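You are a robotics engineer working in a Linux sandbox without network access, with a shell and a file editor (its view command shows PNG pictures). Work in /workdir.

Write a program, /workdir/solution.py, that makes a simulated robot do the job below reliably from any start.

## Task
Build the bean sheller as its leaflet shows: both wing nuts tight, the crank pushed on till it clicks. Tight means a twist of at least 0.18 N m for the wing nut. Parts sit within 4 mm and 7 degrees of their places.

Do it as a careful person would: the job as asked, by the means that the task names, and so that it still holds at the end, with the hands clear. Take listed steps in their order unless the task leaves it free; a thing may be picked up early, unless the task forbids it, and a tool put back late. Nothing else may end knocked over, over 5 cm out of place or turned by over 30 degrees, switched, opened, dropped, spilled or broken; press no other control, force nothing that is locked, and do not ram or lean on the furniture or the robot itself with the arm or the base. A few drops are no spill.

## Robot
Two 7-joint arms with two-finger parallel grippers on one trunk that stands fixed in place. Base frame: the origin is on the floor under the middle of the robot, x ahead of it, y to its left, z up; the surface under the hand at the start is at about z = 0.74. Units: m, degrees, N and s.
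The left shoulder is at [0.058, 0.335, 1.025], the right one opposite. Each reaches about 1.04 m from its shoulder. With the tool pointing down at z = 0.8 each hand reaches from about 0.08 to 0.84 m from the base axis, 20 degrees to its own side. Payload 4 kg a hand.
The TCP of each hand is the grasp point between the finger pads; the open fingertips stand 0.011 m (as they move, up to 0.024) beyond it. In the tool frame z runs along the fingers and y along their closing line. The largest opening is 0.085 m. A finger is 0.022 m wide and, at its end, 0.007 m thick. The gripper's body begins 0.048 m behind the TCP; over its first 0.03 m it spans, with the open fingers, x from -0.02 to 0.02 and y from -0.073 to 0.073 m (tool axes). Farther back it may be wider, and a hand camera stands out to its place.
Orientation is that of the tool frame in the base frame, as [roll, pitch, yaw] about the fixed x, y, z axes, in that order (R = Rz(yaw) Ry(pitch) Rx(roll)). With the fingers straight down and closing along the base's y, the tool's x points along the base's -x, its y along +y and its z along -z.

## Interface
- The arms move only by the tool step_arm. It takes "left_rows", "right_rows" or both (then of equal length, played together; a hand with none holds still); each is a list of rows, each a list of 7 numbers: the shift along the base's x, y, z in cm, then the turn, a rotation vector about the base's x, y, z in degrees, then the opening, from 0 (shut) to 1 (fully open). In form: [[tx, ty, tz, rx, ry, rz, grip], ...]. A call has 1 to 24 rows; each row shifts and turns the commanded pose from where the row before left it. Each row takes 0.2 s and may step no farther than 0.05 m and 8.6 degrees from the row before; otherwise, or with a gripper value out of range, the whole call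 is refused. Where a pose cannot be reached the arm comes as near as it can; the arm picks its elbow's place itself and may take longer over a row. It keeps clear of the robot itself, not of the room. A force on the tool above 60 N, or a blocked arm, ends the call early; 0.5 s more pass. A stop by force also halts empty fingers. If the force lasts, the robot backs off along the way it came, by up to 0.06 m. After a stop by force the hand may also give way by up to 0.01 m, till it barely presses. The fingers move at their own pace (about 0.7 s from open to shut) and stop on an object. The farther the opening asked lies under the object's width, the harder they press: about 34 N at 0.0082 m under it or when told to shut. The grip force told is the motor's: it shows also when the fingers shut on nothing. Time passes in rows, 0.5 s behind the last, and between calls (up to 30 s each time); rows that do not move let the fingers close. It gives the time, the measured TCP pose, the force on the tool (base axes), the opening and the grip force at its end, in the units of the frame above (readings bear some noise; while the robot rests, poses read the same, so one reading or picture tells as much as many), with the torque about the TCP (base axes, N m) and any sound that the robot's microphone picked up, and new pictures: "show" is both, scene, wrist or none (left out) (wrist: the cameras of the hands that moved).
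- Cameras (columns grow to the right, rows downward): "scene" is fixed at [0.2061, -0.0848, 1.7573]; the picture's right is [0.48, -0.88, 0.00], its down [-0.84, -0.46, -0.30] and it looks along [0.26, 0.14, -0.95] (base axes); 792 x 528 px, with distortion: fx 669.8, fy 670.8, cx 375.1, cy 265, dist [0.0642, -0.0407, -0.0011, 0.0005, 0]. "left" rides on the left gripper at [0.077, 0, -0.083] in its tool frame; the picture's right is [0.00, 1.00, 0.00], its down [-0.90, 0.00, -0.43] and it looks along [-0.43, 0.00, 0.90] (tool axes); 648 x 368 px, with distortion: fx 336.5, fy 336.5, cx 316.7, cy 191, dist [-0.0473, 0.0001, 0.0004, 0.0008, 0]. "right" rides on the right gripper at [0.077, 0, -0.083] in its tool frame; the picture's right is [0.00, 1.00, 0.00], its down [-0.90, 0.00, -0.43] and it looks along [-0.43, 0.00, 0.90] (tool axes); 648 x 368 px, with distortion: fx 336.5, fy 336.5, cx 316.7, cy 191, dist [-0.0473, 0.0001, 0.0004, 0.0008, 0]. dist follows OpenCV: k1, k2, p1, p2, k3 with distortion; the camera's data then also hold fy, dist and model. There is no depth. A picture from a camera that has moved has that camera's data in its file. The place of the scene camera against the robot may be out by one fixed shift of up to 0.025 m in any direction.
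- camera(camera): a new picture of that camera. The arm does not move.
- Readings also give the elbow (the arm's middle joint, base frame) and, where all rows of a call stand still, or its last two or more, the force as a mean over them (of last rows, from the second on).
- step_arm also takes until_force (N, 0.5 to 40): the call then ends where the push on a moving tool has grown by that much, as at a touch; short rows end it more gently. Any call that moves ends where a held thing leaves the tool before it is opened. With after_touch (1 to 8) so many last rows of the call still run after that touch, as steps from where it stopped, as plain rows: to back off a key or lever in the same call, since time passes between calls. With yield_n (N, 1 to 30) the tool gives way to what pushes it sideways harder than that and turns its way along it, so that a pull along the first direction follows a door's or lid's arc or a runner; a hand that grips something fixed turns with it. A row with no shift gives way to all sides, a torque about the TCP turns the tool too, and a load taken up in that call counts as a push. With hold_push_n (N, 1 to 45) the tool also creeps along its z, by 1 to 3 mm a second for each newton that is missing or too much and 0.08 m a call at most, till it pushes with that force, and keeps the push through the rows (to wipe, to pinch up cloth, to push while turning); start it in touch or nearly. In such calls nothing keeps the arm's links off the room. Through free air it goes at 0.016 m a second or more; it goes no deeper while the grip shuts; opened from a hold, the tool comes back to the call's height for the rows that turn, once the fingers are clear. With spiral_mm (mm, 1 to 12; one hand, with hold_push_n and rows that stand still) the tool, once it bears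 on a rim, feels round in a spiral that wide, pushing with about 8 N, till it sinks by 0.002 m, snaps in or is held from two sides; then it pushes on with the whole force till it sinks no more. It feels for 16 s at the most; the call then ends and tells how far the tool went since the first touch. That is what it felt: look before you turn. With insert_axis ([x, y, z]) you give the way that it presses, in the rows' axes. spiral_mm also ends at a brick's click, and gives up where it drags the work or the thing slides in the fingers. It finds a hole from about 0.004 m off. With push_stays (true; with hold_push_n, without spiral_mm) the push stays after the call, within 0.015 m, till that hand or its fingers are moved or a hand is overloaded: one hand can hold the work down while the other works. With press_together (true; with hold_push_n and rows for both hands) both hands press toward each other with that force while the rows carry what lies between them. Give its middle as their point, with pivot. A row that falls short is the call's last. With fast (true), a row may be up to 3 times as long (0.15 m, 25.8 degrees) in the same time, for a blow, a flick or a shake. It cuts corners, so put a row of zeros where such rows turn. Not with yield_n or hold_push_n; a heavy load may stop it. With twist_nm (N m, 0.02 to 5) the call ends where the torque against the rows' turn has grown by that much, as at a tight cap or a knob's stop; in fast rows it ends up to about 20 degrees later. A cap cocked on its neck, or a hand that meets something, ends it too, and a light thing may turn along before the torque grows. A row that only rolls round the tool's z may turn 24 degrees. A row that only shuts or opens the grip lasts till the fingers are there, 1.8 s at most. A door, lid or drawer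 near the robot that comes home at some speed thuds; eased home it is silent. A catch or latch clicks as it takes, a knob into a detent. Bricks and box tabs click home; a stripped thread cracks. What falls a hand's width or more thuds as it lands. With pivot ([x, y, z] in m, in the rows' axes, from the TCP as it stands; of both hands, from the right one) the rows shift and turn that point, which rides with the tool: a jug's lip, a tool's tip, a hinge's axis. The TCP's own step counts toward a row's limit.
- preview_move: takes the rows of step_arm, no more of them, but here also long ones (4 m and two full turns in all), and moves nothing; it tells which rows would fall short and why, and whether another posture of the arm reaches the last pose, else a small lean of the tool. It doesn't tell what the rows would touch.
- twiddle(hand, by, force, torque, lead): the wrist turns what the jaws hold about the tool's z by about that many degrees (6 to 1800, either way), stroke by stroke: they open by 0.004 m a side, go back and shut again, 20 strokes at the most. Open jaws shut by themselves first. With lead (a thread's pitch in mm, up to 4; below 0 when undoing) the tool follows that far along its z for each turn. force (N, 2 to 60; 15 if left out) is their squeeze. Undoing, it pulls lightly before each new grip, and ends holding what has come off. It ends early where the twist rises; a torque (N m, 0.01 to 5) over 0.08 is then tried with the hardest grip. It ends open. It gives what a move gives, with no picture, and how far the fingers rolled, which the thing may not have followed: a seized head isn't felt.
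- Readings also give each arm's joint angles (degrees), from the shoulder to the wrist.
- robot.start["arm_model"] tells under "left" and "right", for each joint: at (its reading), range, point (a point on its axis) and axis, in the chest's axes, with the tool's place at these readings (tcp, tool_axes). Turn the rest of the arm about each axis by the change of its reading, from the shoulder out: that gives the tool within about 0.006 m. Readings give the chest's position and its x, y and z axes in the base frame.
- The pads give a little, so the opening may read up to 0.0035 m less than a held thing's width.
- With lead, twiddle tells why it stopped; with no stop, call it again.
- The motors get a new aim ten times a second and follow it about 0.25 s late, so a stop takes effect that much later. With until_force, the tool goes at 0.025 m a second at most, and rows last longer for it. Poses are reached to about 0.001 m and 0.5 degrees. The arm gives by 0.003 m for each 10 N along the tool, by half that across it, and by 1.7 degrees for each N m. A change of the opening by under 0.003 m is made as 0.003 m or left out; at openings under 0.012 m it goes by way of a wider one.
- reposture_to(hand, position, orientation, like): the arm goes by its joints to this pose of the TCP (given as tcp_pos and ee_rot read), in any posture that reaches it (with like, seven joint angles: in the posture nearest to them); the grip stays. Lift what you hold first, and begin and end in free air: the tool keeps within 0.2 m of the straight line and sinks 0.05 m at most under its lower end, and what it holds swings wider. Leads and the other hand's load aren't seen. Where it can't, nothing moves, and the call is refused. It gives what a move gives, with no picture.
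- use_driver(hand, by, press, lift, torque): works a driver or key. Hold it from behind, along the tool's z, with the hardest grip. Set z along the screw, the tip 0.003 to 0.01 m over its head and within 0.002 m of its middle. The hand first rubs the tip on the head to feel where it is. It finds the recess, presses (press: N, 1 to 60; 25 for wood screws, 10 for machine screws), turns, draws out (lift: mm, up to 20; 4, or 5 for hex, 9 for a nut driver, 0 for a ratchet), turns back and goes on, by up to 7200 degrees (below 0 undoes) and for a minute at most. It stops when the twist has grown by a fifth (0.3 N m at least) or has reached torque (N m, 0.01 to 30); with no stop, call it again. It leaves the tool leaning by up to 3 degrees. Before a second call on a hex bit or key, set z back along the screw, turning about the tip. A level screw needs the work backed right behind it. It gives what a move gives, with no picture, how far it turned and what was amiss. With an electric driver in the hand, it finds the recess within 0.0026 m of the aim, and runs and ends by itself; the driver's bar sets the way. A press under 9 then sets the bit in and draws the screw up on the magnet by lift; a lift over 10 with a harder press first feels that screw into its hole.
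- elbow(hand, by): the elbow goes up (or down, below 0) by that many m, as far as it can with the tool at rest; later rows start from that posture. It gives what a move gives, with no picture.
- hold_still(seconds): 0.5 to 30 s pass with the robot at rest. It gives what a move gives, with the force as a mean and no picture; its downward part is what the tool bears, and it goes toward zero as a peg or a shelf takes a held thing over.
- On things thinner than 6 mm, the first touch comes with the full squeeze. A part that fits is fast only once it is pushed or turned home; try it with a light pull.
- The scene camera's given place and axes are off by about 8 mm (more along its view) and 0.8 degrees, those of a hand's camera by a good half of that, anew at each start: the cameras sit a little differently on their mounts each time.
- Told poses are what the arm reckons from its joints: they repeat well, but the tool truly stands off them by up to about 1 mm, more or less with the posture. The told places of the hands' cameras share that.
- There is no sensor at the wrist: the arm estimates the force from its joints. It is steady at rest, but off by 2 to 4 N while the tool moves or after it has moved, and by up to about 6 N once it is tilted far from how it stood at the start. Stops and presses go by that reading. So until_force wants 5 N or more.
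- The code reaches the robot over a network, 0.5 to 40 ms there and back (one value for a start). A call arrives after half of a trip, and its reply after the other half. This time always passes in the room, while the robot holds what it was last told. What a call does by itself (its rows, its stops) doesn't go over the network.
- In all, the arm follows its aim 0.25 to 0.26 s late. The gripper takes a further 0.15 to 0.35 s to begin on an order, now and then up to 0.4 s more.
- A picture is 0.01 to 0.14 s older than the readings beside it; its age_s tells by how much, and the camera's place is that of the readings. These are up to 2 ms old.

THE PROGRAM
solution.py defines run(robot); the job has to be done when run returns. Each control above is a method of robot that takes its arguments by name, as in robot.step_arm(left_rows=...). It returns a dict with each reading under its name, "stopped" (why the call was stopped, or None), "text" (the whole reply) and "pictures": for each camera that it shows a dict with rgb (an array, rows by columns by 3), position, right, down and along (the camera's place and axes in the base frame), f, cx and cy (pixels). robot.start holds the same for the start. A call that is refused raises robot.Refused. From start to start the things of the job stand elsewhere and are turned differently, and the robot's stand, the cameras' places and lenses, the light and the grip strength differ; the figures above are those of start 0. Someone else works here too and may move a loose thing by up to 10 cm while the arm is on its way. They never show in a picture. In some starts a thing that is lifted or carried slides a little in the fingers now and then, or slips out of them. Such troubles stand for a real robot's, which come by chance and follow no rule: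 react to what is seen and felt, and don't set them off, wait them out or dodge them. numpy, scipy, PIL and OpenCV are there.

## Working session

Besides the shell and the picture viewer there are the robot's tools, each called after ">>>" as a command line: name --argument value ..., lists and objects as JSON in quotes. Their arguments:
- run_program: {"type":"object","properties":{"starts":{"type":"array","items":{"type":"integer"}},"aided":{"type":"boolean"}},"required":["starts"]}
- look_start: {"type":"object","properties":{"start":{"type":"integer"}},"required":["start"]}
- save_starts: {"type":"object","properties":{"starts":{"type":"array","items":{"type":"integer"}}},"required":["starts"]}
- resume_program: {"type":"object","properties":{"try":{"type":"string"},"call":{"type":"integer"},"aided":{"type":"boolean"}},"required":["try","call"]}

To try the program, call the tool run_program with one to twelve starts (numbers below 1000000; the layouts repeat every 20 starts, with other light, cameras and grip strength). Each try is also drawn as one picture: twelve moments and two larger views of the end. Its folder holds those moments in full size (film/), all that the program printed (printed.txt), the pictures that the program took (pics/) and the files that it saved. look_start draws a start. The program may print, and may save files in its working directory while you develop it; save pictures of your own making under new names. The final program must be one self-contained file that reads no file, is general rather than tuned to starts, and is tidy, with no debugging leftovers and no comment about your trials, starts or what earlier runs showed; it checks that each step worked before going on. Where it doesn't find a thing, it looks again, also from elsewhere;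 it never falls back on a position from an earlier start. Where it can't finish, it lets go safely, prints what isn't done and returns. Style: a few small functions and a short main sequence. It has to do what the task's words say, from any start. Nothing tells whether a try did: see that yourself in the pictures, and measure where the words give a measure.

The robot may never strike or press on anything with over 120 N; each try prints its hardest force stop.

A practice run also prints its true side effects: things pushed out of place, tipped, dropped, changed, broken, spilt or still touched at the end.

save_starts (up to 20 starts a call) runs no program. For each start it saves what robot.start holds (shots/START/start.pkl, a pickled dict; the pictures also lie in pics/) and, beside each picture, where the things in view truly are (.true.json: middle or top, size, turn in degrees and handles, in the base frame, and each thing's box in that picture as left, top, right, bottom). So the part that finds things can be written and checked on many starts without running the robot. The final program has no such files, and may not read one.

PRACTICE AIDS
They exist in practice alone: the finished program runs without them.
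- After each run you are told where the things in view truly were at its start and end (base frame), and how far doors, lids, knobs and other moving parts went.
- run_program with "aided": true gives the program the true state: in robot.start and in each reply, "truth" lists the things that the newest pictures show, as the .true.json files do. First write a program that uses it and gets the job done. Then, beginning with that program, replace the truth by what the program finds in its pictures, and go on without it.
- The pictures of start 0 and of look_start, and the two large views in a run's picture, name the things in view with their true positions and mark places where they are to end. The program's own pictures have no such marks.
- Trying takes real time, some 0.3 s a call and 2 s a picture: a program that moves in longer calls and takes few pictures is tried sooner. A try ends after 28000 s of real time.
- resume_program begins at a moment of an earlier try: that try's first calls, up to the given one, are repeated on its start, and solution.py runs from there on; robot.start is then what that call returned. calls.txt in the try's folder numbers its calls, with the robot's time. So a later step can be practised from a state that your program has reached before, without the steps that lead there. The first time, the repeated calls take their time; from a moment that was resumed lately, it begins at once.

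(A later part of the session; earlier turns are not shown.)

```bash
cd /workdir/dev; cat src/60_bench.py src/70_plan.py
```

```text
# ---------------------------------------------------------------- keeping track of the bench

BASE_VIEWS = [((10, 10, 40), 290, -20, 20), ((10, 10, 40), 290, -75, -12), ((10, 10, 40), 290, 35, -12)]
SIDE_VIEWS = [((-110, 290, 0), 330, 0, 15), ((110, 300, 0), 330, 0, 5), ((-150, 60, 0), 330, -30, 10),
              ((0, 300, 0), 330, 50, -5), ((110, 280, 0), 300, -40, -5)]
SLEWS, SKIDS = [pose(R=turn(Z, a)) for a in (0, -2, 2, -4, 4)], grid(range(-70, 71, 2), range(-70, 71, 2), [0])


class Part:
    """A part and its pose; whether it has been seen from close by, or moved out of the way; the seat that it is in, if any."""

    def __init__(self, kind, T):
        self.kind, self.T, self.studied, self.moved, self.seat = kind, T, False, False, None

    @property
    def centre(self):
        return apply(self.T, self.kind.shape.centre)


def levelled(kind, T):
    """T, with a round part rolled about its axis till its X axis is level, or square to the mat if it stands upright."""
    if kind.round_about is None:
        return T
    axis = T[:3, :3] @ kind.round_about
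    level = unit(np.cross(axis, Z if abs(axis[2]) < 0.97 else Y))
    return pose(T[:3, 3], np.c_[level, np.cross(level, axis), axis] @ [X, np.cross(X, kind.round_about), kind.round_about])


class Bench:
    """What is known of the things on the table."""

    def __init__(self, robot):
        self.robot, self.reading = robot, robot.start
        self.arms = [Arm(self, "left"), Arm(self, "right")]
        self.leaflet, self.parts = pose((135, 20, TABLE)), []

    def loose(self, kind=None):
        held = [arm.load for arm in self.arms]
        return [part for part in self.parts if not part.seat and part not in held and kind in (None, part.kind)]

    def missing(self):
        return list((Counter(KIT) - Counter(part.kind for part in self.parts)).elements())

    def large(self):
        return [(ROOM, pose()), (BOARD, pose()), (EASEL, self.leaflet)]

    def tall(self):
        """What the arms' links have to keep off."""
        return [*self.large(), (SHELLER, pose()), *((part.kind.shape, part.T) for part in self.loose() if part.centre[2] > 0 and not part.kind.perch)]

    def things(self, but=None):
        skip = [but, *(arm.load for arm in self.arms)]
        return [(part.kind.shape, part.T) for part in self.parts if part not in skip]

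    def fixtures(self, but=None):
        """The base and the parts in their seats."""
        return [(BASE, pose()), *((part.kind.shape, part.T) for part in self.parts if part.seat and part is not but)]

    def solids(self, but=None):
        return [(BASE, pose()), *self.things(but), *self.large(), (STANDS, pose())]

    def halos(self):
        """The room that loose parts may take up if someone has moved them."""
        tops = [(part.centre[:2], apply(part.T, part.kind.shape.corners)[:, 2].max()) for part in self.loose()]
        return [(HALO, pose((*at, top))) for at, top in tops] + [(UNSEEN, pose())] * bool(self.missing())

    def views(self, arm, spots):
        """The views of these spots on the arm's side that it can get."""
        views = []
        for (x, y, z), distance, yaw, lean in spots:
            with suppress(Snag):
                views.append(arm.look_at(np.array([x, y * arm.side, z]), distance, yaw * arm.side, lean))
        return views

    def find_base(self):
        """Moves both arms' idea of the bench roughly onto the largest green patch."""
        for spot in ((0, 0, 0), (-60, 120, 0), (-60, -120, 0)):
            view = self.arms[0].look_at(np.array(spot), 400, 0, 10)
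            green = cv2.morphologyEx(np.uint8(unpacked(view.tints["green"]) > -0.9), cv2.MORPH_OPEN, np.ones((3, 3)))
            count, labels, stats, _ = cv2.connectedComponentsWithStats(green)
            if count > 1:
                points = view.on_level(np.argwhere(labels == 1 + stats[1:, 4].argmax())[:, ::-1], 0)
                low, high = np.percentile(points, (1, 99), axis=0)
                if np.all(high[:2] - low[:2] > 130):
                    for arm in self.arms:
                        arm.chain.frame = shifted(arm.chain.frame, (BASE.centre - (low + high) / 2) * (1, 1, 0))
                    return
        raise Snag("the sheller's base is not in sight")

    def align(self, arm):
        """Ties the arm and its camera exactly to the base; gives the views that it took."""
        for spots in (BASE_VIEWS, [(point, distance - 40, yaw + 15, lean) for point, distance, yaw, lean in BASE_VIEWS]):
            arm.mount[:] = CAMERA
            if len(views := self.views(arm, spots)) > 1:
                T, share = calibrate(views)
                note("align", arm.name, T[:3, 3], share)  # dev
                if share > 0.3:
                    arm.chain.frame = inv(T) @ arm.chain.frame
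                    for view in views:
                        view.tool = inv(T) @ view.tool
                    return views
        raise Snag(f"the {arm.name} camera cannot make out the base")

    def survey(self):
        """Finds the base, the leaflet and the parts."""
        for arm in self.arms:
            arm.grip(WIDEST)
        self.find_base()
        views = [view for arm in self.arms for view in self.align(arm) + self.views(arm, SIDE_VIEWS)]
        leaflet, share = find_leaflet(views)
        note("leaflet", leaflet[:3, 3], share)  # dev
        self.leaflet = leaflet if share > 0.3 else self.leaflet
        self.search(views, False, SEEN)

    def search(self, views, anyhow, least):
        """Looks for the missing parts in the views: on bare wood first, then also on the base and the leaflet's foot."""
        for masked in ([(SHEET, self.leaflet), (BASE, pose())], [(PRINT, self.leaflet)]):
            for kind in self.missing():
                sightings = [Search(look, views, masked + self.things()).find(anyhow) for look in LOOKS[kind]]
                if (best := max(sightings, key=lambda sighting: sighting.agreement)).agreement > least:
                    self.parts.append(Part(kind, levelled(kind, best.T)))
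                    note("found", kind.name, show(self.parts[-1].T), best.agreement, wrong(self.parts[-1], best.T))  # dev

    def check(self, part, T, views):
        """The sighting of the part close to T."""
        search = Search(part.kind, views, self.things(part))
        chosen = search.best_views(apply(T, part.kind.patch.centre))
        return search.settle(T, chosen, FLAT) if chosen else NOTHING

    def study(self, part):
        """Makes sure, from close by, how the part lies; tells whether it is still there."""
        (x, y, z), size = part.centre, part.kind.shape.radius
        spots = [((x, abs(y), z), 150 + 1.5 * size, yaw, -10) for yaw in (-50, 40)]
        if views := self.views(self.arms[int(y < 0)], spots):
            best = max((Search(look, views, self.things(part)).confirm(part.T) for look in LOOKS[part.kind]), key=lambda s: s.agreement)
            note("studied", part.kind.name, best.score, best.agreement, best.T is not None and show(best.T @ inv(part.T))[3:], wrong(part, best.T))  # dev
            if best.agreement < SEEN:
                return False
            part.T = levelled(part.kind, best.T)
        part.studied = True
        return True

    def candidates(self, kind):
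        """The loose parts of this kind, seen from close by; only one that has come to lie on the base, if there is such."""
        for _ in range(4):
            gone = [part for part in self.loose(kind) if not part.studied and not self.study(part)]
            if not gone and (parts := self.loose(kind)):
                return [part for part in parts if BASE.distance(np.r_[part.centre[:2], -1][None])[0] < 0] or parts
            self.parts = [part for part in self.parts if part not in gone]
            self.look_around(gone[0].centre if gone else np.zeros(3))
        raise Snag(f"the {kind.name} cannot be found")

    def start_afresh(self, kind):
        """Allows again the moves that have been tried, and has the loose parts of this kind studied anew."""
        for arm in self.arms:
            arm.snags = []
        for part in self.loose(kind):
            part.studied = part.moved = False

    def review(self, views):
        """Forgets the loose parts that the views no longer show in their places."""
        for part in self.loose():
            showing = [view for view in views if view.shows(part.kind.shape, part.T, self.things(part))]
            if showing and self.check(part, part.T, showing).agreement < SEEN:
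                note("gone", part.kind.name)  # dev
                self.parts.remove(part)

    def follow_base(self, views):
        """Keeps the bench's frame on the base, in case that has been pushed."""
        T, seen = locate(BASE, SLEWS, SKIDS, views, self.things(), spread((10, 10, 0.3), (0.05, 0.05, 3)), doubt=0.002)
        note("base", show(T), seen)  # dev
        if seen > 0.2 and np.linalg.norm(apply(T, BASE.corners) - BASE.corners, axis=1).max() > 2.5:
            self.leaflet = inv(T) @ self.leaflet
            for part in self.loose():
                part.T = inv(T) @ part.T
            for arm in self.arms:
                arm.chain.frame = inv(T) @ arm.chain.frame

    def look_around(self, point):
        """Brings the base and the loose parts near the point up to date, and all others if some are still missing then."""
        near = self.arms[int(point[1] < 0)]
        for arm in self.arms:
            arm.grip(WIDEST)
        if views := self.views(near, BASE_VIEWS[:2]):
            self.follow_base(views)
        x, y = np.clip(point[0], -170, 150), abs(point[1])
        views = self.views(near, [((x, y, 0), 300, yaw, lean) for yaw, lean in ((0, 10), (-50, -5), (50, -5))])
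        self.review(views)
        self.search(views, True, PLAINLY_SEEN)
        if self.missing():
            views += [view for arm in (near, near.other) for view in self.views(arm, BASE_VIEWS + SIDE_VIEWS)]
            self.review(views)
            self.search(views, True, SEEN)


# ---------------------------------------------------------------- planning how to move a part

BITES = {(0, 14): 0, (0, 9): 0.7, (0, 5.5): 2, (0, 3): 4, (4.5, 4): 3.5, (-4.5, 4): 3.5, (5.5, 9): 3, (-5.5, 9): 3}
ROUGH_BITES = {6: 3, 9: 1.5, 13: 0.5, 20: 0}
SPARES = {16: 0, 9: 1.5, 5: 3.5}
HOVER = 70
LIFT = np.outer((0, 15, 40), Z)
SPOTS = grid(range(-160, 81, 15), range(-345, 346, 15), [0])
SPOT_COSTS = np.abs(SPOTS[:, 1]) / 150 + np.abs(SPOTS[:, 0] + 40) / 40 - 1.5
Move = namedtuple("Move", "cost arm part start end seat")


class Seat:
    """A part's place in the sheller.

    way: where the part has to pass, measured from its place; it begins to engage at the last of these.
    mate: the earlier seat whose part guides it in.   turns: the ways round that it may go in.
    nudges: the sideways shifts that it is eased through on its way home, so that it catches on nothing.
    push: the force that it may take to get it in, in N.   slack: how far short it may stop, for it is pressed home later.
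    """

    def __init__(self, kind, point, way, mate=None, turns=None, nudges=(), push=6, slack=2.3):
        self.kind, self.T, self.mate, self.part = kind, pose(point), mate, None
        self.way, self.turns, self.nudges = np.array(way, float).reshape(-1, 3), turns or kind.alike, nudges
        self.out, self.push, self.slack = unit(self.way[-1]), push, slack

    def height(self, T):
        """How far a part at T stands out of the seat."""
        return apply(T - self.T, self.kind.shape.centre) @ self.out

    def in_line(self, T):
        return np.linalg.norm(np.cross(T[:3, 3] - self.T[:3, 3], self.out)) < 9


@cache
def grasps(kind):
    """The cost, the width and the tool's pose in the part's frame, for each way to hold the part."""
    found = {}
    for (point, axis, width, cost), sign, angle, (aside, bite) in itertools.product(kind.grips, BOTH, range(0, 360, 15), BITES):
        y, z = sign * axis, turn(axis, angle) @ np.roll(axis, 1)
        grasp = pose(point, np.c_[np.cross(y, z), y, z]) @ pose((aside, 0, bite - tip_reach(width)))
        found.setdefault(min(tuple(np.round(flip @ grasp, 2).flat) for flip in kind.flips), (cost + BITES[aside, bite], width, grasp))
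    return list(found.values())


@cache
def crank_grasps():
    """Like grasps, for the crank: across its arm, between the hub and the handle, so that it can be pushed on."""
    choices = ((0, -25, 0, 3), (0, -25, 15, 3), (1, -23, 22, 1), (1, -19, 40, 1), (2, -20, 35, 0))
    return [(cost, 6, pose((x, -18.7, 0), turn(X, side) @ turn(Y, -lean) @ turn(Z, way) @ DOWN) @ pose(Z * (bite - tip_reach(6))))
            for (cost, x, lean, bite), side, way in itertools.product(choices, (0, 180), (0, 180))]


def lying_nut_grasps(T):
    """Like grasps, for a nut on its side at T: level grips on the wing tips, with the pads just clear of the table."""
    width, lowest = NUT.grips[0][2], apply(T, NUT.shape.corners)[:, 2].min()
    floor, y = min((TABLE, MAT, 0), key=lambda level: abs(level - lowest)), unit(np.cross(Z, T[:3, 2]))
    for sign, lean in itertools.product(BOTH, range(0, 46, 15)):
        z = turn(y, lean) @ -Z
        R = np.c_[np.cross(sign * y, z), sign * y, z]
        edge = np.array(sorted(pads(round(width)).pieces[0].corners[:6] * (1, 0, 1) @ R.T, key=lambda corner: corner[2])[:2])
        yield 0, width, inv(T) @ pose(np.r_[apply(T, Z * 16)[:2] - edge[:, :2].mean(0), floor + 1.8 - edge[0, 2]], R)


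def rough_grasps(kind, T):
    """Like grasps, for a part in an awkward place at T: every stretch of it that the pads can squeeze from above."""
    for yaw, lean in itertools.product(range(0, 180, 15), (0, 20, -20, 40, -40, 55, -55)):
        R = turn(Z, yaw) @ turn(Y, lean) @ DOWN
        points, centre = apply(T, kind.shape.probes) @ R, apply(T, kind.shape.centre) @ R
        for x, (bite, cost) in itertools.product(np.arange(points[:, 0].min(), points[:, 0].max(), 5), ROUGH_BITES.items()):
            tip = points[np.abs(points[:, 0] - x) < 10, 2].min() + bite
            outside = np.maximum(np.abs(points[:, 0] - x) - 10, points[:, 2] - tip + 1)
            held = points[outside < 0]
            low, high, width = held[:, 1].min(), held[:, 1].max(), np.ptp(held[:, 1])
            faces = held[held[:, 1] < low + 0.8, ::2], held[held[:, 1] > high - 0.8, ::2]
            askew = np.linalg.norm(np.maximum(0, np.maximum(*(a.min(0) - b.max(0) for a, b in (faces, faces[::-1]))))) / (width + 3)
            taper = np.ptp(points[outside < 3, 1]) - width
            if 3 < width < 72 and askew < 0.4 and taper < 3:
                tool = pose(R @ (x, (low + high) / 2, tip - tip_reach(width)), R)
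                yield from ((cost + 10 * askew + 1.5 * taper + abs(x - centre[0]) / 20, width, inv(T) @ tool @ A) for A in HALF_TURN)


def lying_nut(kind, T):
    return kind is NUT and abs(T[2, 2]) < 0.7


def holds(kind, T):
    """The ways to hold the part as it lies at T."""
    if lying_nut(kind, T):
        return [*lying_nut_grasps(T), *((cost + 3, width, grasp) for cost, width, grasp in grasps(NUT) if abs(T[2, 0]) > 0.15 or width < 30)]
    return crank_grasps() if kind is CRANK else grasps(kind)


def lean_cost(T, weight):
    lean, roll = np.degrees(np.arccos(np.clip(-T[2, 2], -1, 1))), np.degrees(np.arcsin(min(1, abs(T[2, 1]))))
    return weight * ((lean / 15) ** 1.5 + roll / 10 + 2 * max(0, -T[2, 0])) if lean < 66 else np.inf


class Site:
    """A pose at which the hand might take up or put down a part, with a first cost; way holds the shifts that it passes."""

    def __init__(self, cost, kind, part, grasp, width, solids, way):
        self.cost, self.kind, self.part, self.tool, self.width, self.solids, self.way = cost, kind, part, part @ grasp, width, solids, way
        self.reach = cache(lambda arm: arm.reach([backed(self.tool, HOVER), self.tool, shifted(self.tool, way[-1])]))

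    @cached_property
    def room(self):
        """The cost of the hand's nearness to other things as it comes, shuts or opens and leaves; and the opening for that."""
        shut, options = 4, [(np.inf, self.width)]
        for by in self.way:
            shut = clearance(hand_at(shifted(self.tool, by), self.width), self.solids, shut) if shut > 0.9 else 0
        for spare, cost in SPARES.items() if shut > 0.9 else ():
            gap, opening = shut, min(self.width + spare, WIDEST)
            for by in (0, 12, 30, HOVER):
                gap = clearance(hand_at(backed(self.tool, by), opening), [(self.kind.shape, self.part), *self.solids], gap)
            options.append((cost + 4 - gap if gap > 0.9 else np.inf, opening))
            if gap == shut:
                break
        return min(options)

    @property
    def opening(self):
        return self.room[1]


def best_site(arm, sites, bound):
    """The whole cost of the best of the sites for this arm, and that site; None unless it costs less than the bound."""
    best = None
    for site in sites:
        if site.cost < bound and (cost := site.cost + site.room[0] + arm.wariness(site.tool)) < bound:
            if (cost := cost + site.reach(arm)[0]) < bound:
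                best, bound = (cost, site), cost - 0.3
    return best


def sites(kind, options, grasp, width, solids, way, weight):
    """The sites for those of the options (cost, part's pose) at which the hand does not lean too far, the cheapest first."""
    costed = [(cost + lean_cost(P @ grasp, weight), P) for cost, P in options]
    return sorted((Site(cost, kind, P, grasp, width, solids, way) for cost, P in costed if np.isfinite(cost)), key=lambda site: site.cost)


class Errand:
    """The task of bringing a part to one of the goals (cost, pose): at the seat if there is one, else on the mat."""

    def __init__(self, bench, part, goals, seat=None):
        self.bench, self.part, self.goals, self.seat = bench, part, goals, seat
        self.solids, self.known, self.bound = bench.solids(part), {}, (22 if seat else 31) + 12 * part.moved

    def ends(self, grasp, width):
        kind, seat, key = self.part.kind, self.seat, grasp.round(2).tobytes()
            way, weight = (LIFT, 0.5) if seat is None else (np.r_[LIFT[:2], seat.way[::-1]], 3 if kind is NUT else 1)
            self.known[key] = sites(kind, self.goals, grasp, width, self.solids, way, weight)

    def best_move(self, T, bound):
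        """The best way to do it if the part lies at T, or None if there is none that costs less than the bound."""
        kind, best, candidates = self.part.kind, None, []
        lying = [(0, T @ A) for A in kind.alike]
        for cost, width, grasp in [] if self.seat and lying_nut(kind, T) else holds(kind, T):
            if (starts := sites(kind, lying, grasp, width, self.solids, LIFT, 0.5)) and (ends := self.ends(grasp, width)):
                candidates.append((cost, starts, ends))
        arms = self.bench.arms[1:] if self.seat and kind is CRANK else self.bench.arms
        for (cost, starts, ends), arm in itertools.product(sorted(candidates, key=lambda c: c[0] + c[1][0].cost + c[2][0].cost), arms):
            fewer, more = (ends, starts) if self.seat else (starts, ends)
            first = best_site(arm, fewer, bound - cost - more[0].cost)
            if second := first and best_site(arm, more, bound - cost - first[0]):
                start, end = (second[1], first[1]) if self.seat else (first[1], second[1])
                best = Move(cost + first[0] + second[0], arm, self.part, start, end, self.seat)
                bound = best.cost - 0.3
        return best

    def prelude(self, ups):
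        """The errand of setting the part down, as it lies or with one of these directions up, so that this one becomes easy."""
        ups = [*ups, *(up for up in [self.part.T[2, :3]] if np.max(np.array(ups) @ up) < 0.99)]
        goals = [(cost + move.cost, T) for cost, T in spot_goals(self.bench, self.part, ups) if (move := self.best_move(T, self.bound - 3))]
        least = min((cost for cost, _ in goals), default=0)
        return Errand(self.bench, self.part, [(cost - least, T @ A) for cost, T in goals for A in self.part.kind.alike])


def cheapest(errands):
    best = None
    for errand in errands:
        best = errand.best_move(errand.part.T, best.cost if best else errand.bound) or best
    return best


def seat_goals(seat):
    """The poses at which a part may be let go into the seat, with their costs."""
    return [(0.15 * height, shifted(seat.T @ A, Z * height)) for height in range(seat.kind.fall, -1, -3) for A in seat.turns]


def room_on_mat(solids):
    """For each square mm of the mat, by y and x from its corner, how far off the nearest of the solids is."""
    free = np.ones((int(np.ptp(MAT_Y)), int(np.ptp(MAT_X))), np.uint8)
    for shape, T in solids:
        for corners in np.split(apply(T, shape.corners)[:, :2] - (MAT_X[0], MAT_Y[0]), shape.starts):
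            cv2.fillConvexPoly(free, cv2.convexHull(corners.astype(np.int32)), 0)
    return cv2.distanceTransform(free, cv2.DIST_L2, 5)


def spot_goals(bench, part, ups):
    """Poses on free spots of the mat, rather away from the table's edge, with one of these directions up: a few for each way round and side."""
    kind, goals = part.kind, []
    room = room_on_mat([(BASE, pose()), (STANDS, pose()), *bench.things(part)])
    for R in (turn(Z, yaw) @ upright(up) for up in ups for yaw in np.arange(0, kind.period(up), 45)):
        points = (SPOTS[:, None] + apply(resting(kind, R, 0 * X, MAT), kind.shape.probes[::5]))[..., :2]
        x, y = np.int32(points - (MAT_X[0], MAT_Y[0])).transpose(2, 0, 1)
        gaps = np.where(mat_depth(points).min(2) > 8, room[y % room.shape[0], x % room.shape[1]], 0).min(1)
        for side in BOTH:
            costs = np.where((gaps > 12) & (side * SPOTS[:, 1] >= 0), np.maximum(0, 60 - gaps) / 12 + SPOT_COSTS, np.inf)
            for _ in range(3):
                if np.isfinite(cost := costs.min()):
                    goals.append((cost, resting(kind, R, spot := SPOTS[costs.argmin()], MAT)))
                    costs[np.linalg.norm(SPOTS - spot, axis=1) < 80] = np.inf
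    return goals


def clearing_move(bench, parts):
    """A move, with no end chosen yet, that takes one of the parts or a neighbour out of a tight corner; or None."""
    def remoteness(other):
        return min(np.linalg.norm((other.centre - part.centre)[:2]) for part in parts) - other.centre[2] + 130 * bool(other.kind.perch)

    for part in sorted((part for part in bench.loose() if not part.moved and remoteness(part) < 150), key=remoteness):
        solids = bench.solids(part)
        starts = sorted((site for cost, width, grasp in rough_grasps(part.kind, part.T)
                         for site in sites(part.kind, [(cost, part.T)], grasp, width, solids, LIFT, 0.5)), key=lambda site: site.cost)
        if best := best_site(arm := bench.arms[int(part.centre[1] < 0)], starts, 25):
            return Move(best[0], arm, part, best[1], None, None)
    return None


def next_move(bench, seat, parts):
    """The move that takes one of the parts to the seat, or else the first of several moves that do; None if there is none."""
    errands = [Errand(bench, part, seat_goals(seat), seat) for part in parts]
    for ups in ([Z], [up for up in seat.kind.rests if np.abs(up).max() > 0.99 or seat.kind is CHUTE]):
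        if move := cheapest(errands):
            return move
        errands = [errand.prelude(ups) for errand in errands]
    return cheapest(errands) or clearing_move(bench, parts)


def seats():
    """The seats in the leaflet's order."""
    frames = [Seat(FRAME, (0, y, 0), Z * STUD_TOP) for y in (62, -62)]
    brass, white, black = ([Seat(kind, frame.T[:3, 3] + Z * z, Z * (118 - z), frame, nudges=np.outer((2.2, 1), unit(frame.T[:3, 3])))
                            for frame in frames] for kind, z in ((BRASS, 40), (WHITE, 56), (BLACK, 87)))
    lower, upper = (Seat(kind, Z * z, [Z * (125 - z), Z * 7], nudges=np.outer((2.5, -2.5, 0), Y))
                    for kind, z in ((BLACK_ROLLER, 56), (WHITE_ROLLER, 87)))
    across = [pose(R=turn(Z, 90 * s)) @ flip for s in BOTH for flip in BUFFER.flips]
    return [*frames, *brass, lower, *white, upper, *black,
            *(Seat(BUFFER, below.T[:3, 3] + Z * 13, [Z * 20, Z * 11], below, across, push=13) for below in black),
            Seat(PAN, (66, 0, 0), Z * 6, nudges=1.8 * np.array([X + Y, Y - X, -X - Y, X - Y, 0 * X])), Seat(CHUTE, (-51.9, 0, 0), Z * 17.5),
            Seat(PLATE, Z * 118, Z * 21.5, slack=5),
            *(Seat(NUT, (*at, THREAD_TOP), Z * 7, turns=[pose(R=turn(Z, a)) for a in range(0, 360, 45)]) for at in STUDS),
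            Seat(GUARD, (0, 104, 0), [(0, 40, 19), Z * 19, Z * 11.5]),
            Seat(CRANK, (0, -82, 87), -Y * 18, upper, [pose(R=turn(Y, a)) for a in range(0, 360, 5)], slack=8)]
```

```bash
sleep 420; grep -c sim /tmp/dry14.txt; grep -E "sim|SNAG|FAIL|Error" /tmp/dry14.txt; grep -E "sim|SNAG|FAIL" /tmp/dry13.txt
```

```text
6
_start6 sim 552 cpu 62 swings 82 max [ 50.  61.  46. 117. 114. 110. 151.]
start20 sim 567 cpu 55 swings 78 max [ 76.  70.  58. 131. 111. 111. 151.]
start21 sim 649 cpu 209 swings 80 max [ 58.  71.  57. 124.  46. 100. 153.]
start22 sim 625 cpu 143 swings 86 max [ 52.  67.  35. 125. 107.  98. 151.]
start23 sim 638 cpu 220 swings 81 max [ 52.  65.  35. 128. 108. 108. 159.]
start24 sim 581 cpu 134 swings 77 max [ 81.  65.  57. 133.  38. 110. 154.]
_start6 sim 564 cpu 73 swings 85 max [ 50.  61.  46. 117. 114. 110. 151.]
start20 sim 553 cpu 56 swings 79 max [ 76.  70.  58. 131. 111. 111. 151.]
start21 sim 706 cpu 411 swings 85 max [ 79.  71.  57. 125.  77. 111. 154.]
start22 sim 598 cpu 353 swings 97 max [ 77.  67.  35. 126. 113.  98. 151.]
start23 sim 664 cpu 269 swings 92 max [ 74.  60.  35. 128. 111. 112. 153.]
start24 sim 597 cpu 156 swings 83 max [ 81.  65.  47. 132.  40. 110. 152.]
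start25 sim 625 cpu 114 swings 87 max [ 75.  49. 123. 140. 155. 110. 166.]
start27 sim 632 cpu 239 swings 85 max [ 90.  67. 113. 131. 159. 112. 151.]
start28 sim 636 cpu 326 swings 85 max [ 85.  55. 113. 130. 160. 111. 153.]
start29 sim 712 cpu 446 swings 105 max [ 77.  64. 123. 126. 162. 111. 154.]
start30 sim 594 cpu 430 swings 88 max [ 75.  67.  35. 125. 116. 109. 151.]
start31 sim 700 cpu 324 swings 108 max [ 73.  60.  33. 125. 126. 113. 151.]
start32 sim 667 cpu 162 swings 94 max [ 81.  62.  53. 132. 128. 106. 151.]
start33 sim 657 cpu 146 swings 84 max [ 76.  65.  35. 122. 112. 114. 151.]
start34 sim 777 cpu 441 swings 90 max [ 76.  60.  35. 137.  88. 114. 152.]
  wing nut      l cost 30.0 (2.2 1.0) w 35.3 open 51.3 51.3 lean 45 43 tip [-0. -0.  8.] spot [-160.   90.] 10.1s SNAG no clear way for the left hand
start35 sim 617 cpu 192 swings 78 max [ 63.  61.  45. 138. 105.  97. 158.]
start36 sim 570 cpu 119 swings 77 max [ 76.  59.  35. 125. 107. 105. 151.]
start37 sim 572 cpu 101 swings 78 max [ 62.  66.  46. 138. 105. 106. 158.]
start38 sim 580 cpu 83 swings 75 max [ 58.  45.  45. 138. 105.  92. 158.]
start39 sim 691 cpu 84 swings 80 max [ 76.  47.  43. 128.  42. 114. 159.]
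```

```bash
cd /workdir/dev; for p in $(pgrep -f dry.py); do renice -n 19 -p $p >/dev/null; done; cp ../solution.py final_v4.py; cp -r src src_c14a; grep -n "note(\|# dev" ../solution.py | head; sed -n 1,90p /tmp/dry14.txt | grep -v "fall"
```

```text
_start6 sim 552 cpu 62 swings 82 max [ 50.  61.  46. 117. 114. 110. 151.]
  wing nut      r cost 10.7 (2.2 1.2) w 35.3 open 51.3 51.3 lean 45 45 tip [ 0. -0.  8.] spot [ -40. -165.] 6.8s 
  wing nut      r cost 13.0 (2.2 1.2) w 35.3 open 51.3 51.3 lean 45 45 tip [-0.  0.  8.] spot [ -40. -255.] 4.5s 
start20 sim 567 cpu 55 swings 78 max [ 76.  70.  58. 131. 111. 111. 151.]
  wing nut      r cost 10.7 (2.2 1.2) w 35.3 open 51.3 51.3 lean 45 45 tip [ 0. -0.  8.] spot [ -40. -165.] 6.4s 
  wing nut      r cost 13.0 (2.2 1.3) w 35.3 open 51.3 51.3 lean 45 45 tip [0. 1. 8.] spot [ -40. -255.] 3.3s 
start21 sim 649 cpu 209 swings 80 max [ 58.  71.  57. 124.  46. 100. 153.]
  wing nut      r cost 15.2 (2.2 2.5) w 35.3 open 51.3 51.3 lean 0 0 tip [ 0. -6. 16.] spot [ -47. -158.] 35.3s 
  wing nut      r cost 11.2 (2.2 1.2) w 35.3 open 51.3 51.3 lean 45 45 tip [-0. -0.  8.] spot [ -40. -255.] 7.1s 
  wing nut      r cost 28.8 (2.2 1.4) w 19 open 35 35 lean 9 9 tip [6. 1. 9.] spot [ -44. -246.] 24.4s 
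  wing nut      r cost 10.4 (2.2 0.9) w 35.3 open 51.3 51.3 lean 45 42 tip [0. 1. 8.] spot [ -40. -180.] 5.6s 
  gear guard    l cost 16.7 (0.0 0.0) w 44 open 60 60 lean 1 0 tip [ 0.  3. 98.] spot [-160.  -55.] 84.2s 
  gear guard    r cost 11.2 (0.9 0.0) w 44 open 60 60 lean 30 60 tip [ 0.  3. 95.] spot [ -25. -177.] 7.8s 
  crank         r cost  2.8 (0.0 0.0) w 6 open 22 22 lean 0 0 tip [-25. -19.  -3.] spot [ -64. -172.] 6.5s 
start22 sim 625 cpu 143 swings 86 max [ 52.  67.  35. 125. 107.  98. 151.]
  wing nut      r cost 11.4 (2.2 1.2) w 35.3 open 51.3 51.3 lean 45 45 tip [-0. -0.  8.] spot [ -40. -165.] 10.4s 
  wing nut      r cost 15.2 (2.2 1.9) w 35.3 open 51.3 51.3 lean 0 0 tip [ 0. -5. 16.] spot [ -47. -158.] 9.9s bash: renice: command not found
bash: renice: command not found
bash: renice: command not found
```

>>> run_program --starts '[211,206,209,200,202,214]'

```text
start 211: the program ran to its end; ended at 4309 s after 1530 calls; force stops 0; side effects: none; picture: runs/043_start211/film.png
truly, at the start (base frame, m): side frame middle [0.623, 0.18, 0.811], turned -90.0 degrees; brass bearing middle [0.635, -0.164, 0.76], turned 170.0 degrees; white bearing middle [0.604, -0.271, 0.767], turned -47.0 degrees; black bearing middle [0.657, -0.259, 0.764], turned 18.0 degrees; red buffer middle [0.638, -0.375, 0.76], turned -90.0 degrees; side frame middle [0.623, 0.24, 0.811], turned -90.0 degrees; brass bearing middle [0.696, -0.37, 0.748], turned 8.0 degrees; white bearing middle [0.608, -0.216, 0.767], turned 89.0 degrees; black bearing middle [0.576, -0.315, 0.764], turned -90.0 degrees; red buffer middle [0.598, -0.355, 0.76], turned -73.0 degrees; black roller middle [0.527, 0.297, 0.772], turned 0.0 degrees; white roller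 middle [0.457, 0.286, 0.772], turned 0.0 degrees; feed chute middle [0.626, 0.385, 0.786], turned -90.0 degrees; gear guard middle [0.787, 0.271, 0.753], turned -156.0 degrees; top plate middle [0.383, 0.285, 0.765], turned -90.0 degrees; pod pan middle [0.382, 0.053, 0.765], turned 95.0 degrees
truly, at the end (base frame, m): side frame middle [0.554, 0.052, 0.825], turned -90.0 degrees; brass bearing middle [0.554, 0.053, 0.814], turned -90.0 degrees; white bearing middle [0.554, 0.052, 0.837], turned 90.0 degrees; black bearing middle [0.554, -0.073, 0.865], turned -90.0 degrees; red buffer middle [0.554, 0.052, 0.876], turned 60.0 degrees; side frame middle [0.554, -0.073, 0.825], turned 90.0 degrees; brass bearing middle [0.554, -0.074, 0.814], turned 90.0 degrees; white bearing middle [0.554, -0.073, 0.837], turned 90.0 degrees; black bearing middle [0.554, 0.052, 0.865], turned -90.0 degrees; black roller middle [0.554, 0.0, 0.822], turned 0.0 degrees; white roller middle [0.554, -0.01, 0.853], turned 0.0 degrees; feed chute middle [0.505, -0.01, 0.8], turned -90.0 degrees; gear guard middle [0.554, 0.091, 0.821], turned -90.0 degrees; top plate middle [0.554, -0.011, 0.888], turned 90.0 degrees; pod pan middle [0.619, -0.011, 0.779], turned 89.0 degrees; wing nut middle [0.534, -0.073, 0.902], turned -34.0 degrees
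The white bearing needs another try: the white bearing is not between the fingers as planned.
The black bearing needs another try: stopped (right hand): the held thing left the tool; the commanded pose is now the measured one.
The black bearing needs another try: stopped (right hand): the held thing left the tool; the commanded pose is now the measured one.
The wing nut needs another try: stopped (right hand): the held thing left the tool; the commanded pose is now the measured one.
The wing nut needs another try: stopped in row 11 (right hand): the force on the tool changed by as much as was asked; the commanded pose now lies on the row's line, as far along as the tool got.
The wing nut needs another try: the wing nut is not between the fingers as planned.
The wing nut needs another try: the wing nut has left the fingers.
The bean sheller is built: both wing nuts are tight and the crank has clicked on.

start 206: the program ran to its end; ended at 2164 s after 899 calls; force stops 0; side effects: none; picture: runs/043_start206/film.png
truly, at the start (base frame, m): side frame middle [0.673, 0.23, 0.811], turned -90.0 degrees; brass bearing middle [0.656, -0.074, 0.76], turned 163.0 degrees; white bearing middle [0.677, -0.137, 0.767], turned 71.0 degrees; black bearing middle [0.769, -0.186, 0.752], turned 107.0 degrees; red buffer middle [0.638, -0.293, 0.76], turned -90.0 degrees; side frame middle [0.673, 0.29, 0.811], turned -90.0 degrees; brass bearing middle [0.69, -0.252, 0.76], turned -179.0 degrees; white bearing middle [0.767, -0.29, 0.755], turned 36.0 degrees; black bearing middle [0.748, -0.234, 0.752], turned -85.0 degrees; red buffer middle [0.625, -0.13, 0.76], turned -8.0 degrees; black roller middle [0.577, 0.347, 0.772], turned 0.0 degrees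; white roller middle [0.507, 0.336, 0.772], turned 0.0 degrees; feed chute middle [0.77, 0.419, 0.774], turned -145.0 degrees; gear guard middle [0.764, 0.318, 0.795], turned -110.0 degrees; top plate middle [0.433, 0.335, 0.765], turned -90.0 degrees; pod pan middle [0.403, 0.135, 0.765], turned -1.0 degrees
truly, at the end (base frame, m): side frame middle [0.603, 0.103, 0.825], turned -90.0 degrees; black bearing middle [0.604, 0.103, 0.865], turned 90.0 degrees; red buffer middle [0.605, 0.104, 0.875], turned -61.0 degrees; side frame middle [0.604, -0.023, 0.825], turned 90.0 degrees; brass bearing middle [0.603, 0.104, 0.814], turned -90.0 degrees; white bearing middle [0.604, 0.103, 0.837], turned 90.0 degrees; black roller middle [0.603, 0.051, 0.822], turned 0.0 degrees; white roller middle [0.604, 0.04, 0.853], turned 0.0 degrees; feed chute middle [0.555, 0.039, 0.8], turned -90.0 degrees; gear guard middle [0.764, 0.318, 0.795], turned -110.0 degrees; top plate middle [0.604, 0.039, 0.888], turned 90.0 degrees; pod pan middle [0.67, 0.039, 0.779], turned 90.0 degrees; wing nut middle [0.468, -0.287, 0.759], turned -5.0 degrees; wing nut middle [0.623, 0.102, 0.902], turned -48.0 degrees; sheller crank middle [0.458, -0.175, 0.762], turned -180.0 degrees
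The black bearing needs another try: the black bearing is not between the fingers as planned.
Stopped, because the left hand fell short. Not done: wing nut, wing nut, gear guard, crank.

start 209: the program ran to its end; ended at 3828 s after 1421 calls; force stops 0; side effects: none; picture: runs/043_start209/film.png
truly, at the start (base frame, m): side frame middle [0.623, 0.28, 0.811], turned -90.0 degrees; brass bearing middle [0.582, -0.116, 0.76], turned -117.0 degrees; white bearing middle [0.708, -0.151, 0.752], turned -21.0 degrees; black bearing middle [0.636, -0.133, 0.764], turned 86.0 degrees; red buffer middle [0.634, -0.176, 0.76], turned 71.0 degrees; side frame middle [0.623, 0.34, 0.811], turned -90.0 degrees; brass bearing middle [0.575, -0.048, 0.76], turned 20.0 degrees; white bearing middle [0.593, -0.232, 0.767], turned -103.0 degrees; black bearing middle [0.728, -0.177, 0.752], turned 29.0 degrees; red buffer middle [0.69, -0.269, 0.748], turned 48.0 degrees; black roller middle [0.527, 0.397, 0.772], turned 0.0 degrees; white roller middle [0.457, 0.386, 0.772], turned 0.0 degrees; feed chute middle [0.73, 0.436, 0.774], turned 42.0 degrees; gear guard middle [0.753, 0.349, 0.762], turned -97.0 degrees; top plate middle [0.383, 0.385, 0.765], turned -90.0 degrees; pod pan middle [0.378, 0.024, 0.765], turned 79.0 degrees
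truly, at the end (base frame, m): side frame middle [0.555, 0.151, 0.825], turned -91.0 degrees; white bearing middle [0.555, 0.026, 0.837], turned 90.0 degrees; black bearing middle [0.555, 0.15, 0.865], turned 90.0 degrees; red buffer middle [0.555, 0.151, 0.875], turned -77.0 degrees; side frame middle [0.555, 0.026, 0.825], turned 90.0 degrees; black roller middle [0.555, 0.101, 0.822], turned 0.0 degrees; white roller middle [0.555, 0.09, 0.853], turned 0.0 degrees; feed chute middle [0.506, 0.09, 0.8], turned -90.0 degrees; gear guard middle [0.555, 0.19, 0.821], turned -90.0 degrees; top plate middle [0.556, 0.089, 0.888], turned 90.0 degrees; pod pan middle [0.621, 0.088, 0.779], turned -91.0 degrees; wing nut middle [0.575, 0.151, 0.902], turned 131.0 degrees; sheller crank middle [0.555, -0.027, 0.828], turned 0.0 degrees
The white bearing needs another try: stopped (right hand): the held thing left the tool; the commanded pose is now the measured one.
The red buffer needs another try: the red buffer is not between the fingers as planned.
The red buffer needs another try: the red buffer is not between the fingers as planned.
The red buffer needs another try: the red buffer is not between the fingers as planned.
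The top plate needs another try: the top plate has left the fingers.
The bean sheller is built: both wing nuts are tight and the crank has clicked on.

start 200: the program ran to its end; ended at 3303 s after 915 calls; force stops 0; side effects: none; picture: runs/043_start200/film.png
truly, at the start (base frame, m): side frame middle [0.573, 0.23, 0.811], turned -90.0 degrees; brass bearing middle [0.556, -0.162, 0.76], turned -20.0 degrees; white bearing middle [0.56, -0.098, 0.767], turned 118.0 degrees; black bearing middle [0.589, -0.282, 0.764], turned 165.0 degrees; red buffer middle [0.639, -0.23, 0.748], turned 11.0 degrees; side frame middle [0.573, 0.29, 0.811], turned -90.0 degrees; brass bearing middle [0.642, -0.298, 0.755], turned -112.0 degrees; white bearing middle [0.526, -0.205, 0.767], turned -90.0 degrees; black bearing middle [0.57, -0.234, 0.764], turned 97.0 degrees; red buffer middle [0.671, -0.242, 0.748], turned 93.0 degrees; black roller middle [0.477, 0.347, 0.772], turned 0.0 degrees; white roller middle [0.407, 0.336, 0.772], turned 0.0 degrees; feed chute middle [0.666, 0.436, 0.774], turned -21.0 degrees; gear guard middle [0.672, 0.34, 0.795], turned 163.0 degrees; top plate middle [0.333, 0.335, 0.765], turned -90.0 degrees; pod pan middle [0.318, 0.035, 0.765], turned -22.0 degrees
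truly, at the end (base frame, m): side frame middle [0.503, -0.022, 0.825], turned 89.0 degrees; brass bearing middle [0.503, 0.104, 0.814], turned 89.0 degrees; white bearing middle [0.503, -0.023, 0.837], turned 90.0 degrees; black bearing middle [0.504, 0.104, 0.865], turned -90.0 degrees; red buffer middle [0.504, -0.03, 0.879], turned 12.0 degrees; side frame middle [0.504, 0.103, 0.825], turned 90.0 degrees; brass bearing middle [0.503, -0.023, 0.814], turned 89.0 degrees; white bearing middle [0.503, 0.104, 0.837], turned -91.0 degrees; black bearing middle [0.503, -0.023, 0.865], turned 90.0 degrees; red buffer middle [0.504, 0.103, 0.875], turned -68.0 degrees; black roller middle [0.504, 0.051, 0.822], turned 0.0 degrees; white roller middle [0.503, 0.042, 0.853], turned 0.0 degrees; feed chute middle [0.666, 0.436, 0.774], turned -21.0 degrees; gear guard middle [0.672, 0.34, 0.795], turned 163.0 degrees; top plate middle [0.333, 0.335, 0.765], turned -90.0 degrees; pod pan middle [0.318, 0.035, 0.765], turned -22.0 degrees
The side frame needs another try: stopped (left hand): the held thing left the tool; the commanded pose is now the measured one.
The side frame needs another try: the side frame is not where it was.
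The red buffer needs another try: the red buffer is not between the fingers as planned.
The red buffer needs another try: the red buffer has left the fingers.
Stopped, because the red buffer cannot be found. Not done: red buffer, pod pan, feed chute, top plate, wing nut, wing nut, gear guard, crank.

start 202: the program ran to its end; ended at 3222 s after 1271 calls; force stops 0; side effects: none; picture: runs/043_start202/film.png
truly, at the start (base frame, m): side frame middle [0.623, 0.28, 0.811], turned -90.0 degrees; brass bearing middle [0.581, -0.114, 0.76], turned -174.0 degrees; white bearing middle [0.652, -0.159, 0.767], turned 59.0 degrees; black bearing middle [0.716, -0.155, 0.752], turned 50.0 degrees; red buffer middle [0.733, -0.274, 0.748], turned -46.0 degrees; side frame middle [0.623, 0.34, 0.811], turned -90.0 degrees; brass bearing middle [0.625, -0.044, 0.76], turned 43.0 degrees; white bearing middle [0.672, -0.236, 0.767], turned 121.0 degrees; black bearing middle [0.591, -0.207, 0.764], turned -108.0 degrees; red buffer middle [0.632, -0.256, 0.76], turned -174.0 degrees; black roller middle [0.528, 0.397, 0.772], turned 0.0 degrees; white roller middle [0.458, 0.386, 0.772], turned 0.0 degrees; feed chute middle [0.627, 0.485, 0.786], turned -90.0 degrees; gear guard middle [0.745, 0.399, 0.762], turned -89.0 degrees; top plate middle [0.383, 0.385, 0.765], turned -90.0 degrees; pod pan middle [0.355, 0.025, 0.765], turned 42.0 degrees
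truly, at the end (base frame, m): side frame middle [0.554, 0.152, 0.825], turned 90.0 degrees; side frame middle [0.555, 0.026, 0.825], turned 90.0 degrees; white bearing middle [0.554, 0.151, 0.837], turned 90.0 degrees; black bearing middle [0.554, 0.151, 0.865], turned 90.0 degrees; red buffer middle [0.554, 0.152, 0.875], turned 37.0 degrees; black roller middle [0.554, 0.099, 0.822], turned 0.0 degrees; white roller middle [0.554, 0.089, 0.853], turned 0.0 degrees; feed chute middle [0.506, 0.088, 0.8], turned -90.0 degrees; gear guard middle [0.555, 0.189, 0.821], turned -90.0 degrees; top plate middle [0.555, 0.09, 0.888], turned -89.0 degrees; pod pan middle [0.621, 0.088, 0.779], turned 90.0 degrees; wing nut middle [0.534, 0.027, 0.902], turned 131.0 degrees; wing nut middle [0.574, 0.151, 0.902], turned 148.0 degrees; sheller crank middle [0.556, -0.028, 0.828], turned 1.0 degrees
The crank needs another try: the crank has left the fingers.
The bean sheller is built: both wing nuts are tight and the crank has clicked on.

start 214: the program ran to its end; ended at 4333 s after 1546 calls; force stops 0; side effects: none; picture: runs/043_start214/film.png
truly, at the start (base frame, m): side frame middle [0.523, 0.13, 0.811], turned -90.0 degrees; brass bearing middle [0.54, -0.277, 0.76], turned -143.0 degrees; white bearing middle [0.6, -0.403, 0.754], turned -72.0 degrees; black bearing middle [0.538, -0.365, 0.764], turned -90.0 degrees; red buffer middle [0.6, -0.312, 0.748], turned -21.0 degrees; side frame middle [0.523, 0.19, 0.811], turned -90.0 degrees; brass bearing middle [0.597, -0.346, 0.752], turned -85.0 degrees; white bearing middle [0.468, -0.227, 0.767], turned -2.0 degrees; black bearing middle [0.492, -0.356, 0.764], turned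 28.0 degrees; red buffer middle [0.476, -0.313, 0.76], turned -11.0 degrees; black roller middle [0.427, 0.247, 0.772], turned 0.0 degrees; white roller middle [0.357, 0.236, 0.772], turned 0.0 degrees; feed chute middle [0.526, 0.335, 0.786], turned -90.0 degrees; gear guard middle [0.662, 0.323, 0.753], turned -109.0 degrees; top plate middle [0.283, 0.235, 0.765], turned -90.0 degrees; pod pan middle [0.286, -0.045, 0.765], turned -90.0 degrees
truly, at the end (base frame, m): side frame middle [0.455, 0.002, 0.825], turned 90.0 degrees; brass bearing middle [0.454, 0.003, 0.814], turned 90.0 degrees; white bearing middle [0.454, -0.124, 0.837], turned 90.0 degrees; side frame middle [0.455, -0.123, 0.825], turned 90.0 degrees; brass bearing middle [0.455, -0.124, 0.814], turned 90.0 degrees; white bearing middle [0.454, 0.001, 0.837], turned -90.0 degrees; black bearing middle [0.454, -0.124, 0.865], turned -90.0 degrees; black roller middle [0.454, -0.05, 0.822], turned 0.0 degrees; white roller middle [0.454, -0.06, 0.853], turned 0.0 degrees; feed chute middle [0.405, -0.061, 0.8], turned -90.0 degrees; gear guard middle [0.454, 0.04, 0.821], turned -90.0 degrees; top plate middle [0.454, -0.062, 0.888], turned 90.0 degrees; pod pan middle [0.52, -0.06, 0.779], turned -90.0 degrees; wing nut middle [0.474, 0.001, 0.902], turned 132.0 degrees; wing nut middle [0.434, -0.123, 0.902], turned -51.0 degrees; sheller crank middle [0.454, -0.177, 0.828], turned 179.0 degrees
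The wing nut needs another try: the wing nut is not between the fingers as planned.
The wing nut needs another try: the wing nut is not between the fingers as planned.
The wing nut needs another try: the wing nut is not between the fingers as planned.
The wing nut needs another try: the wing nut is not between the fingers as planned.
The wing nut needs another try: the wing nut is not between the fingers as planned.
The bean sheller is built: both wing nuts are tight and the crank has clicked on.
```

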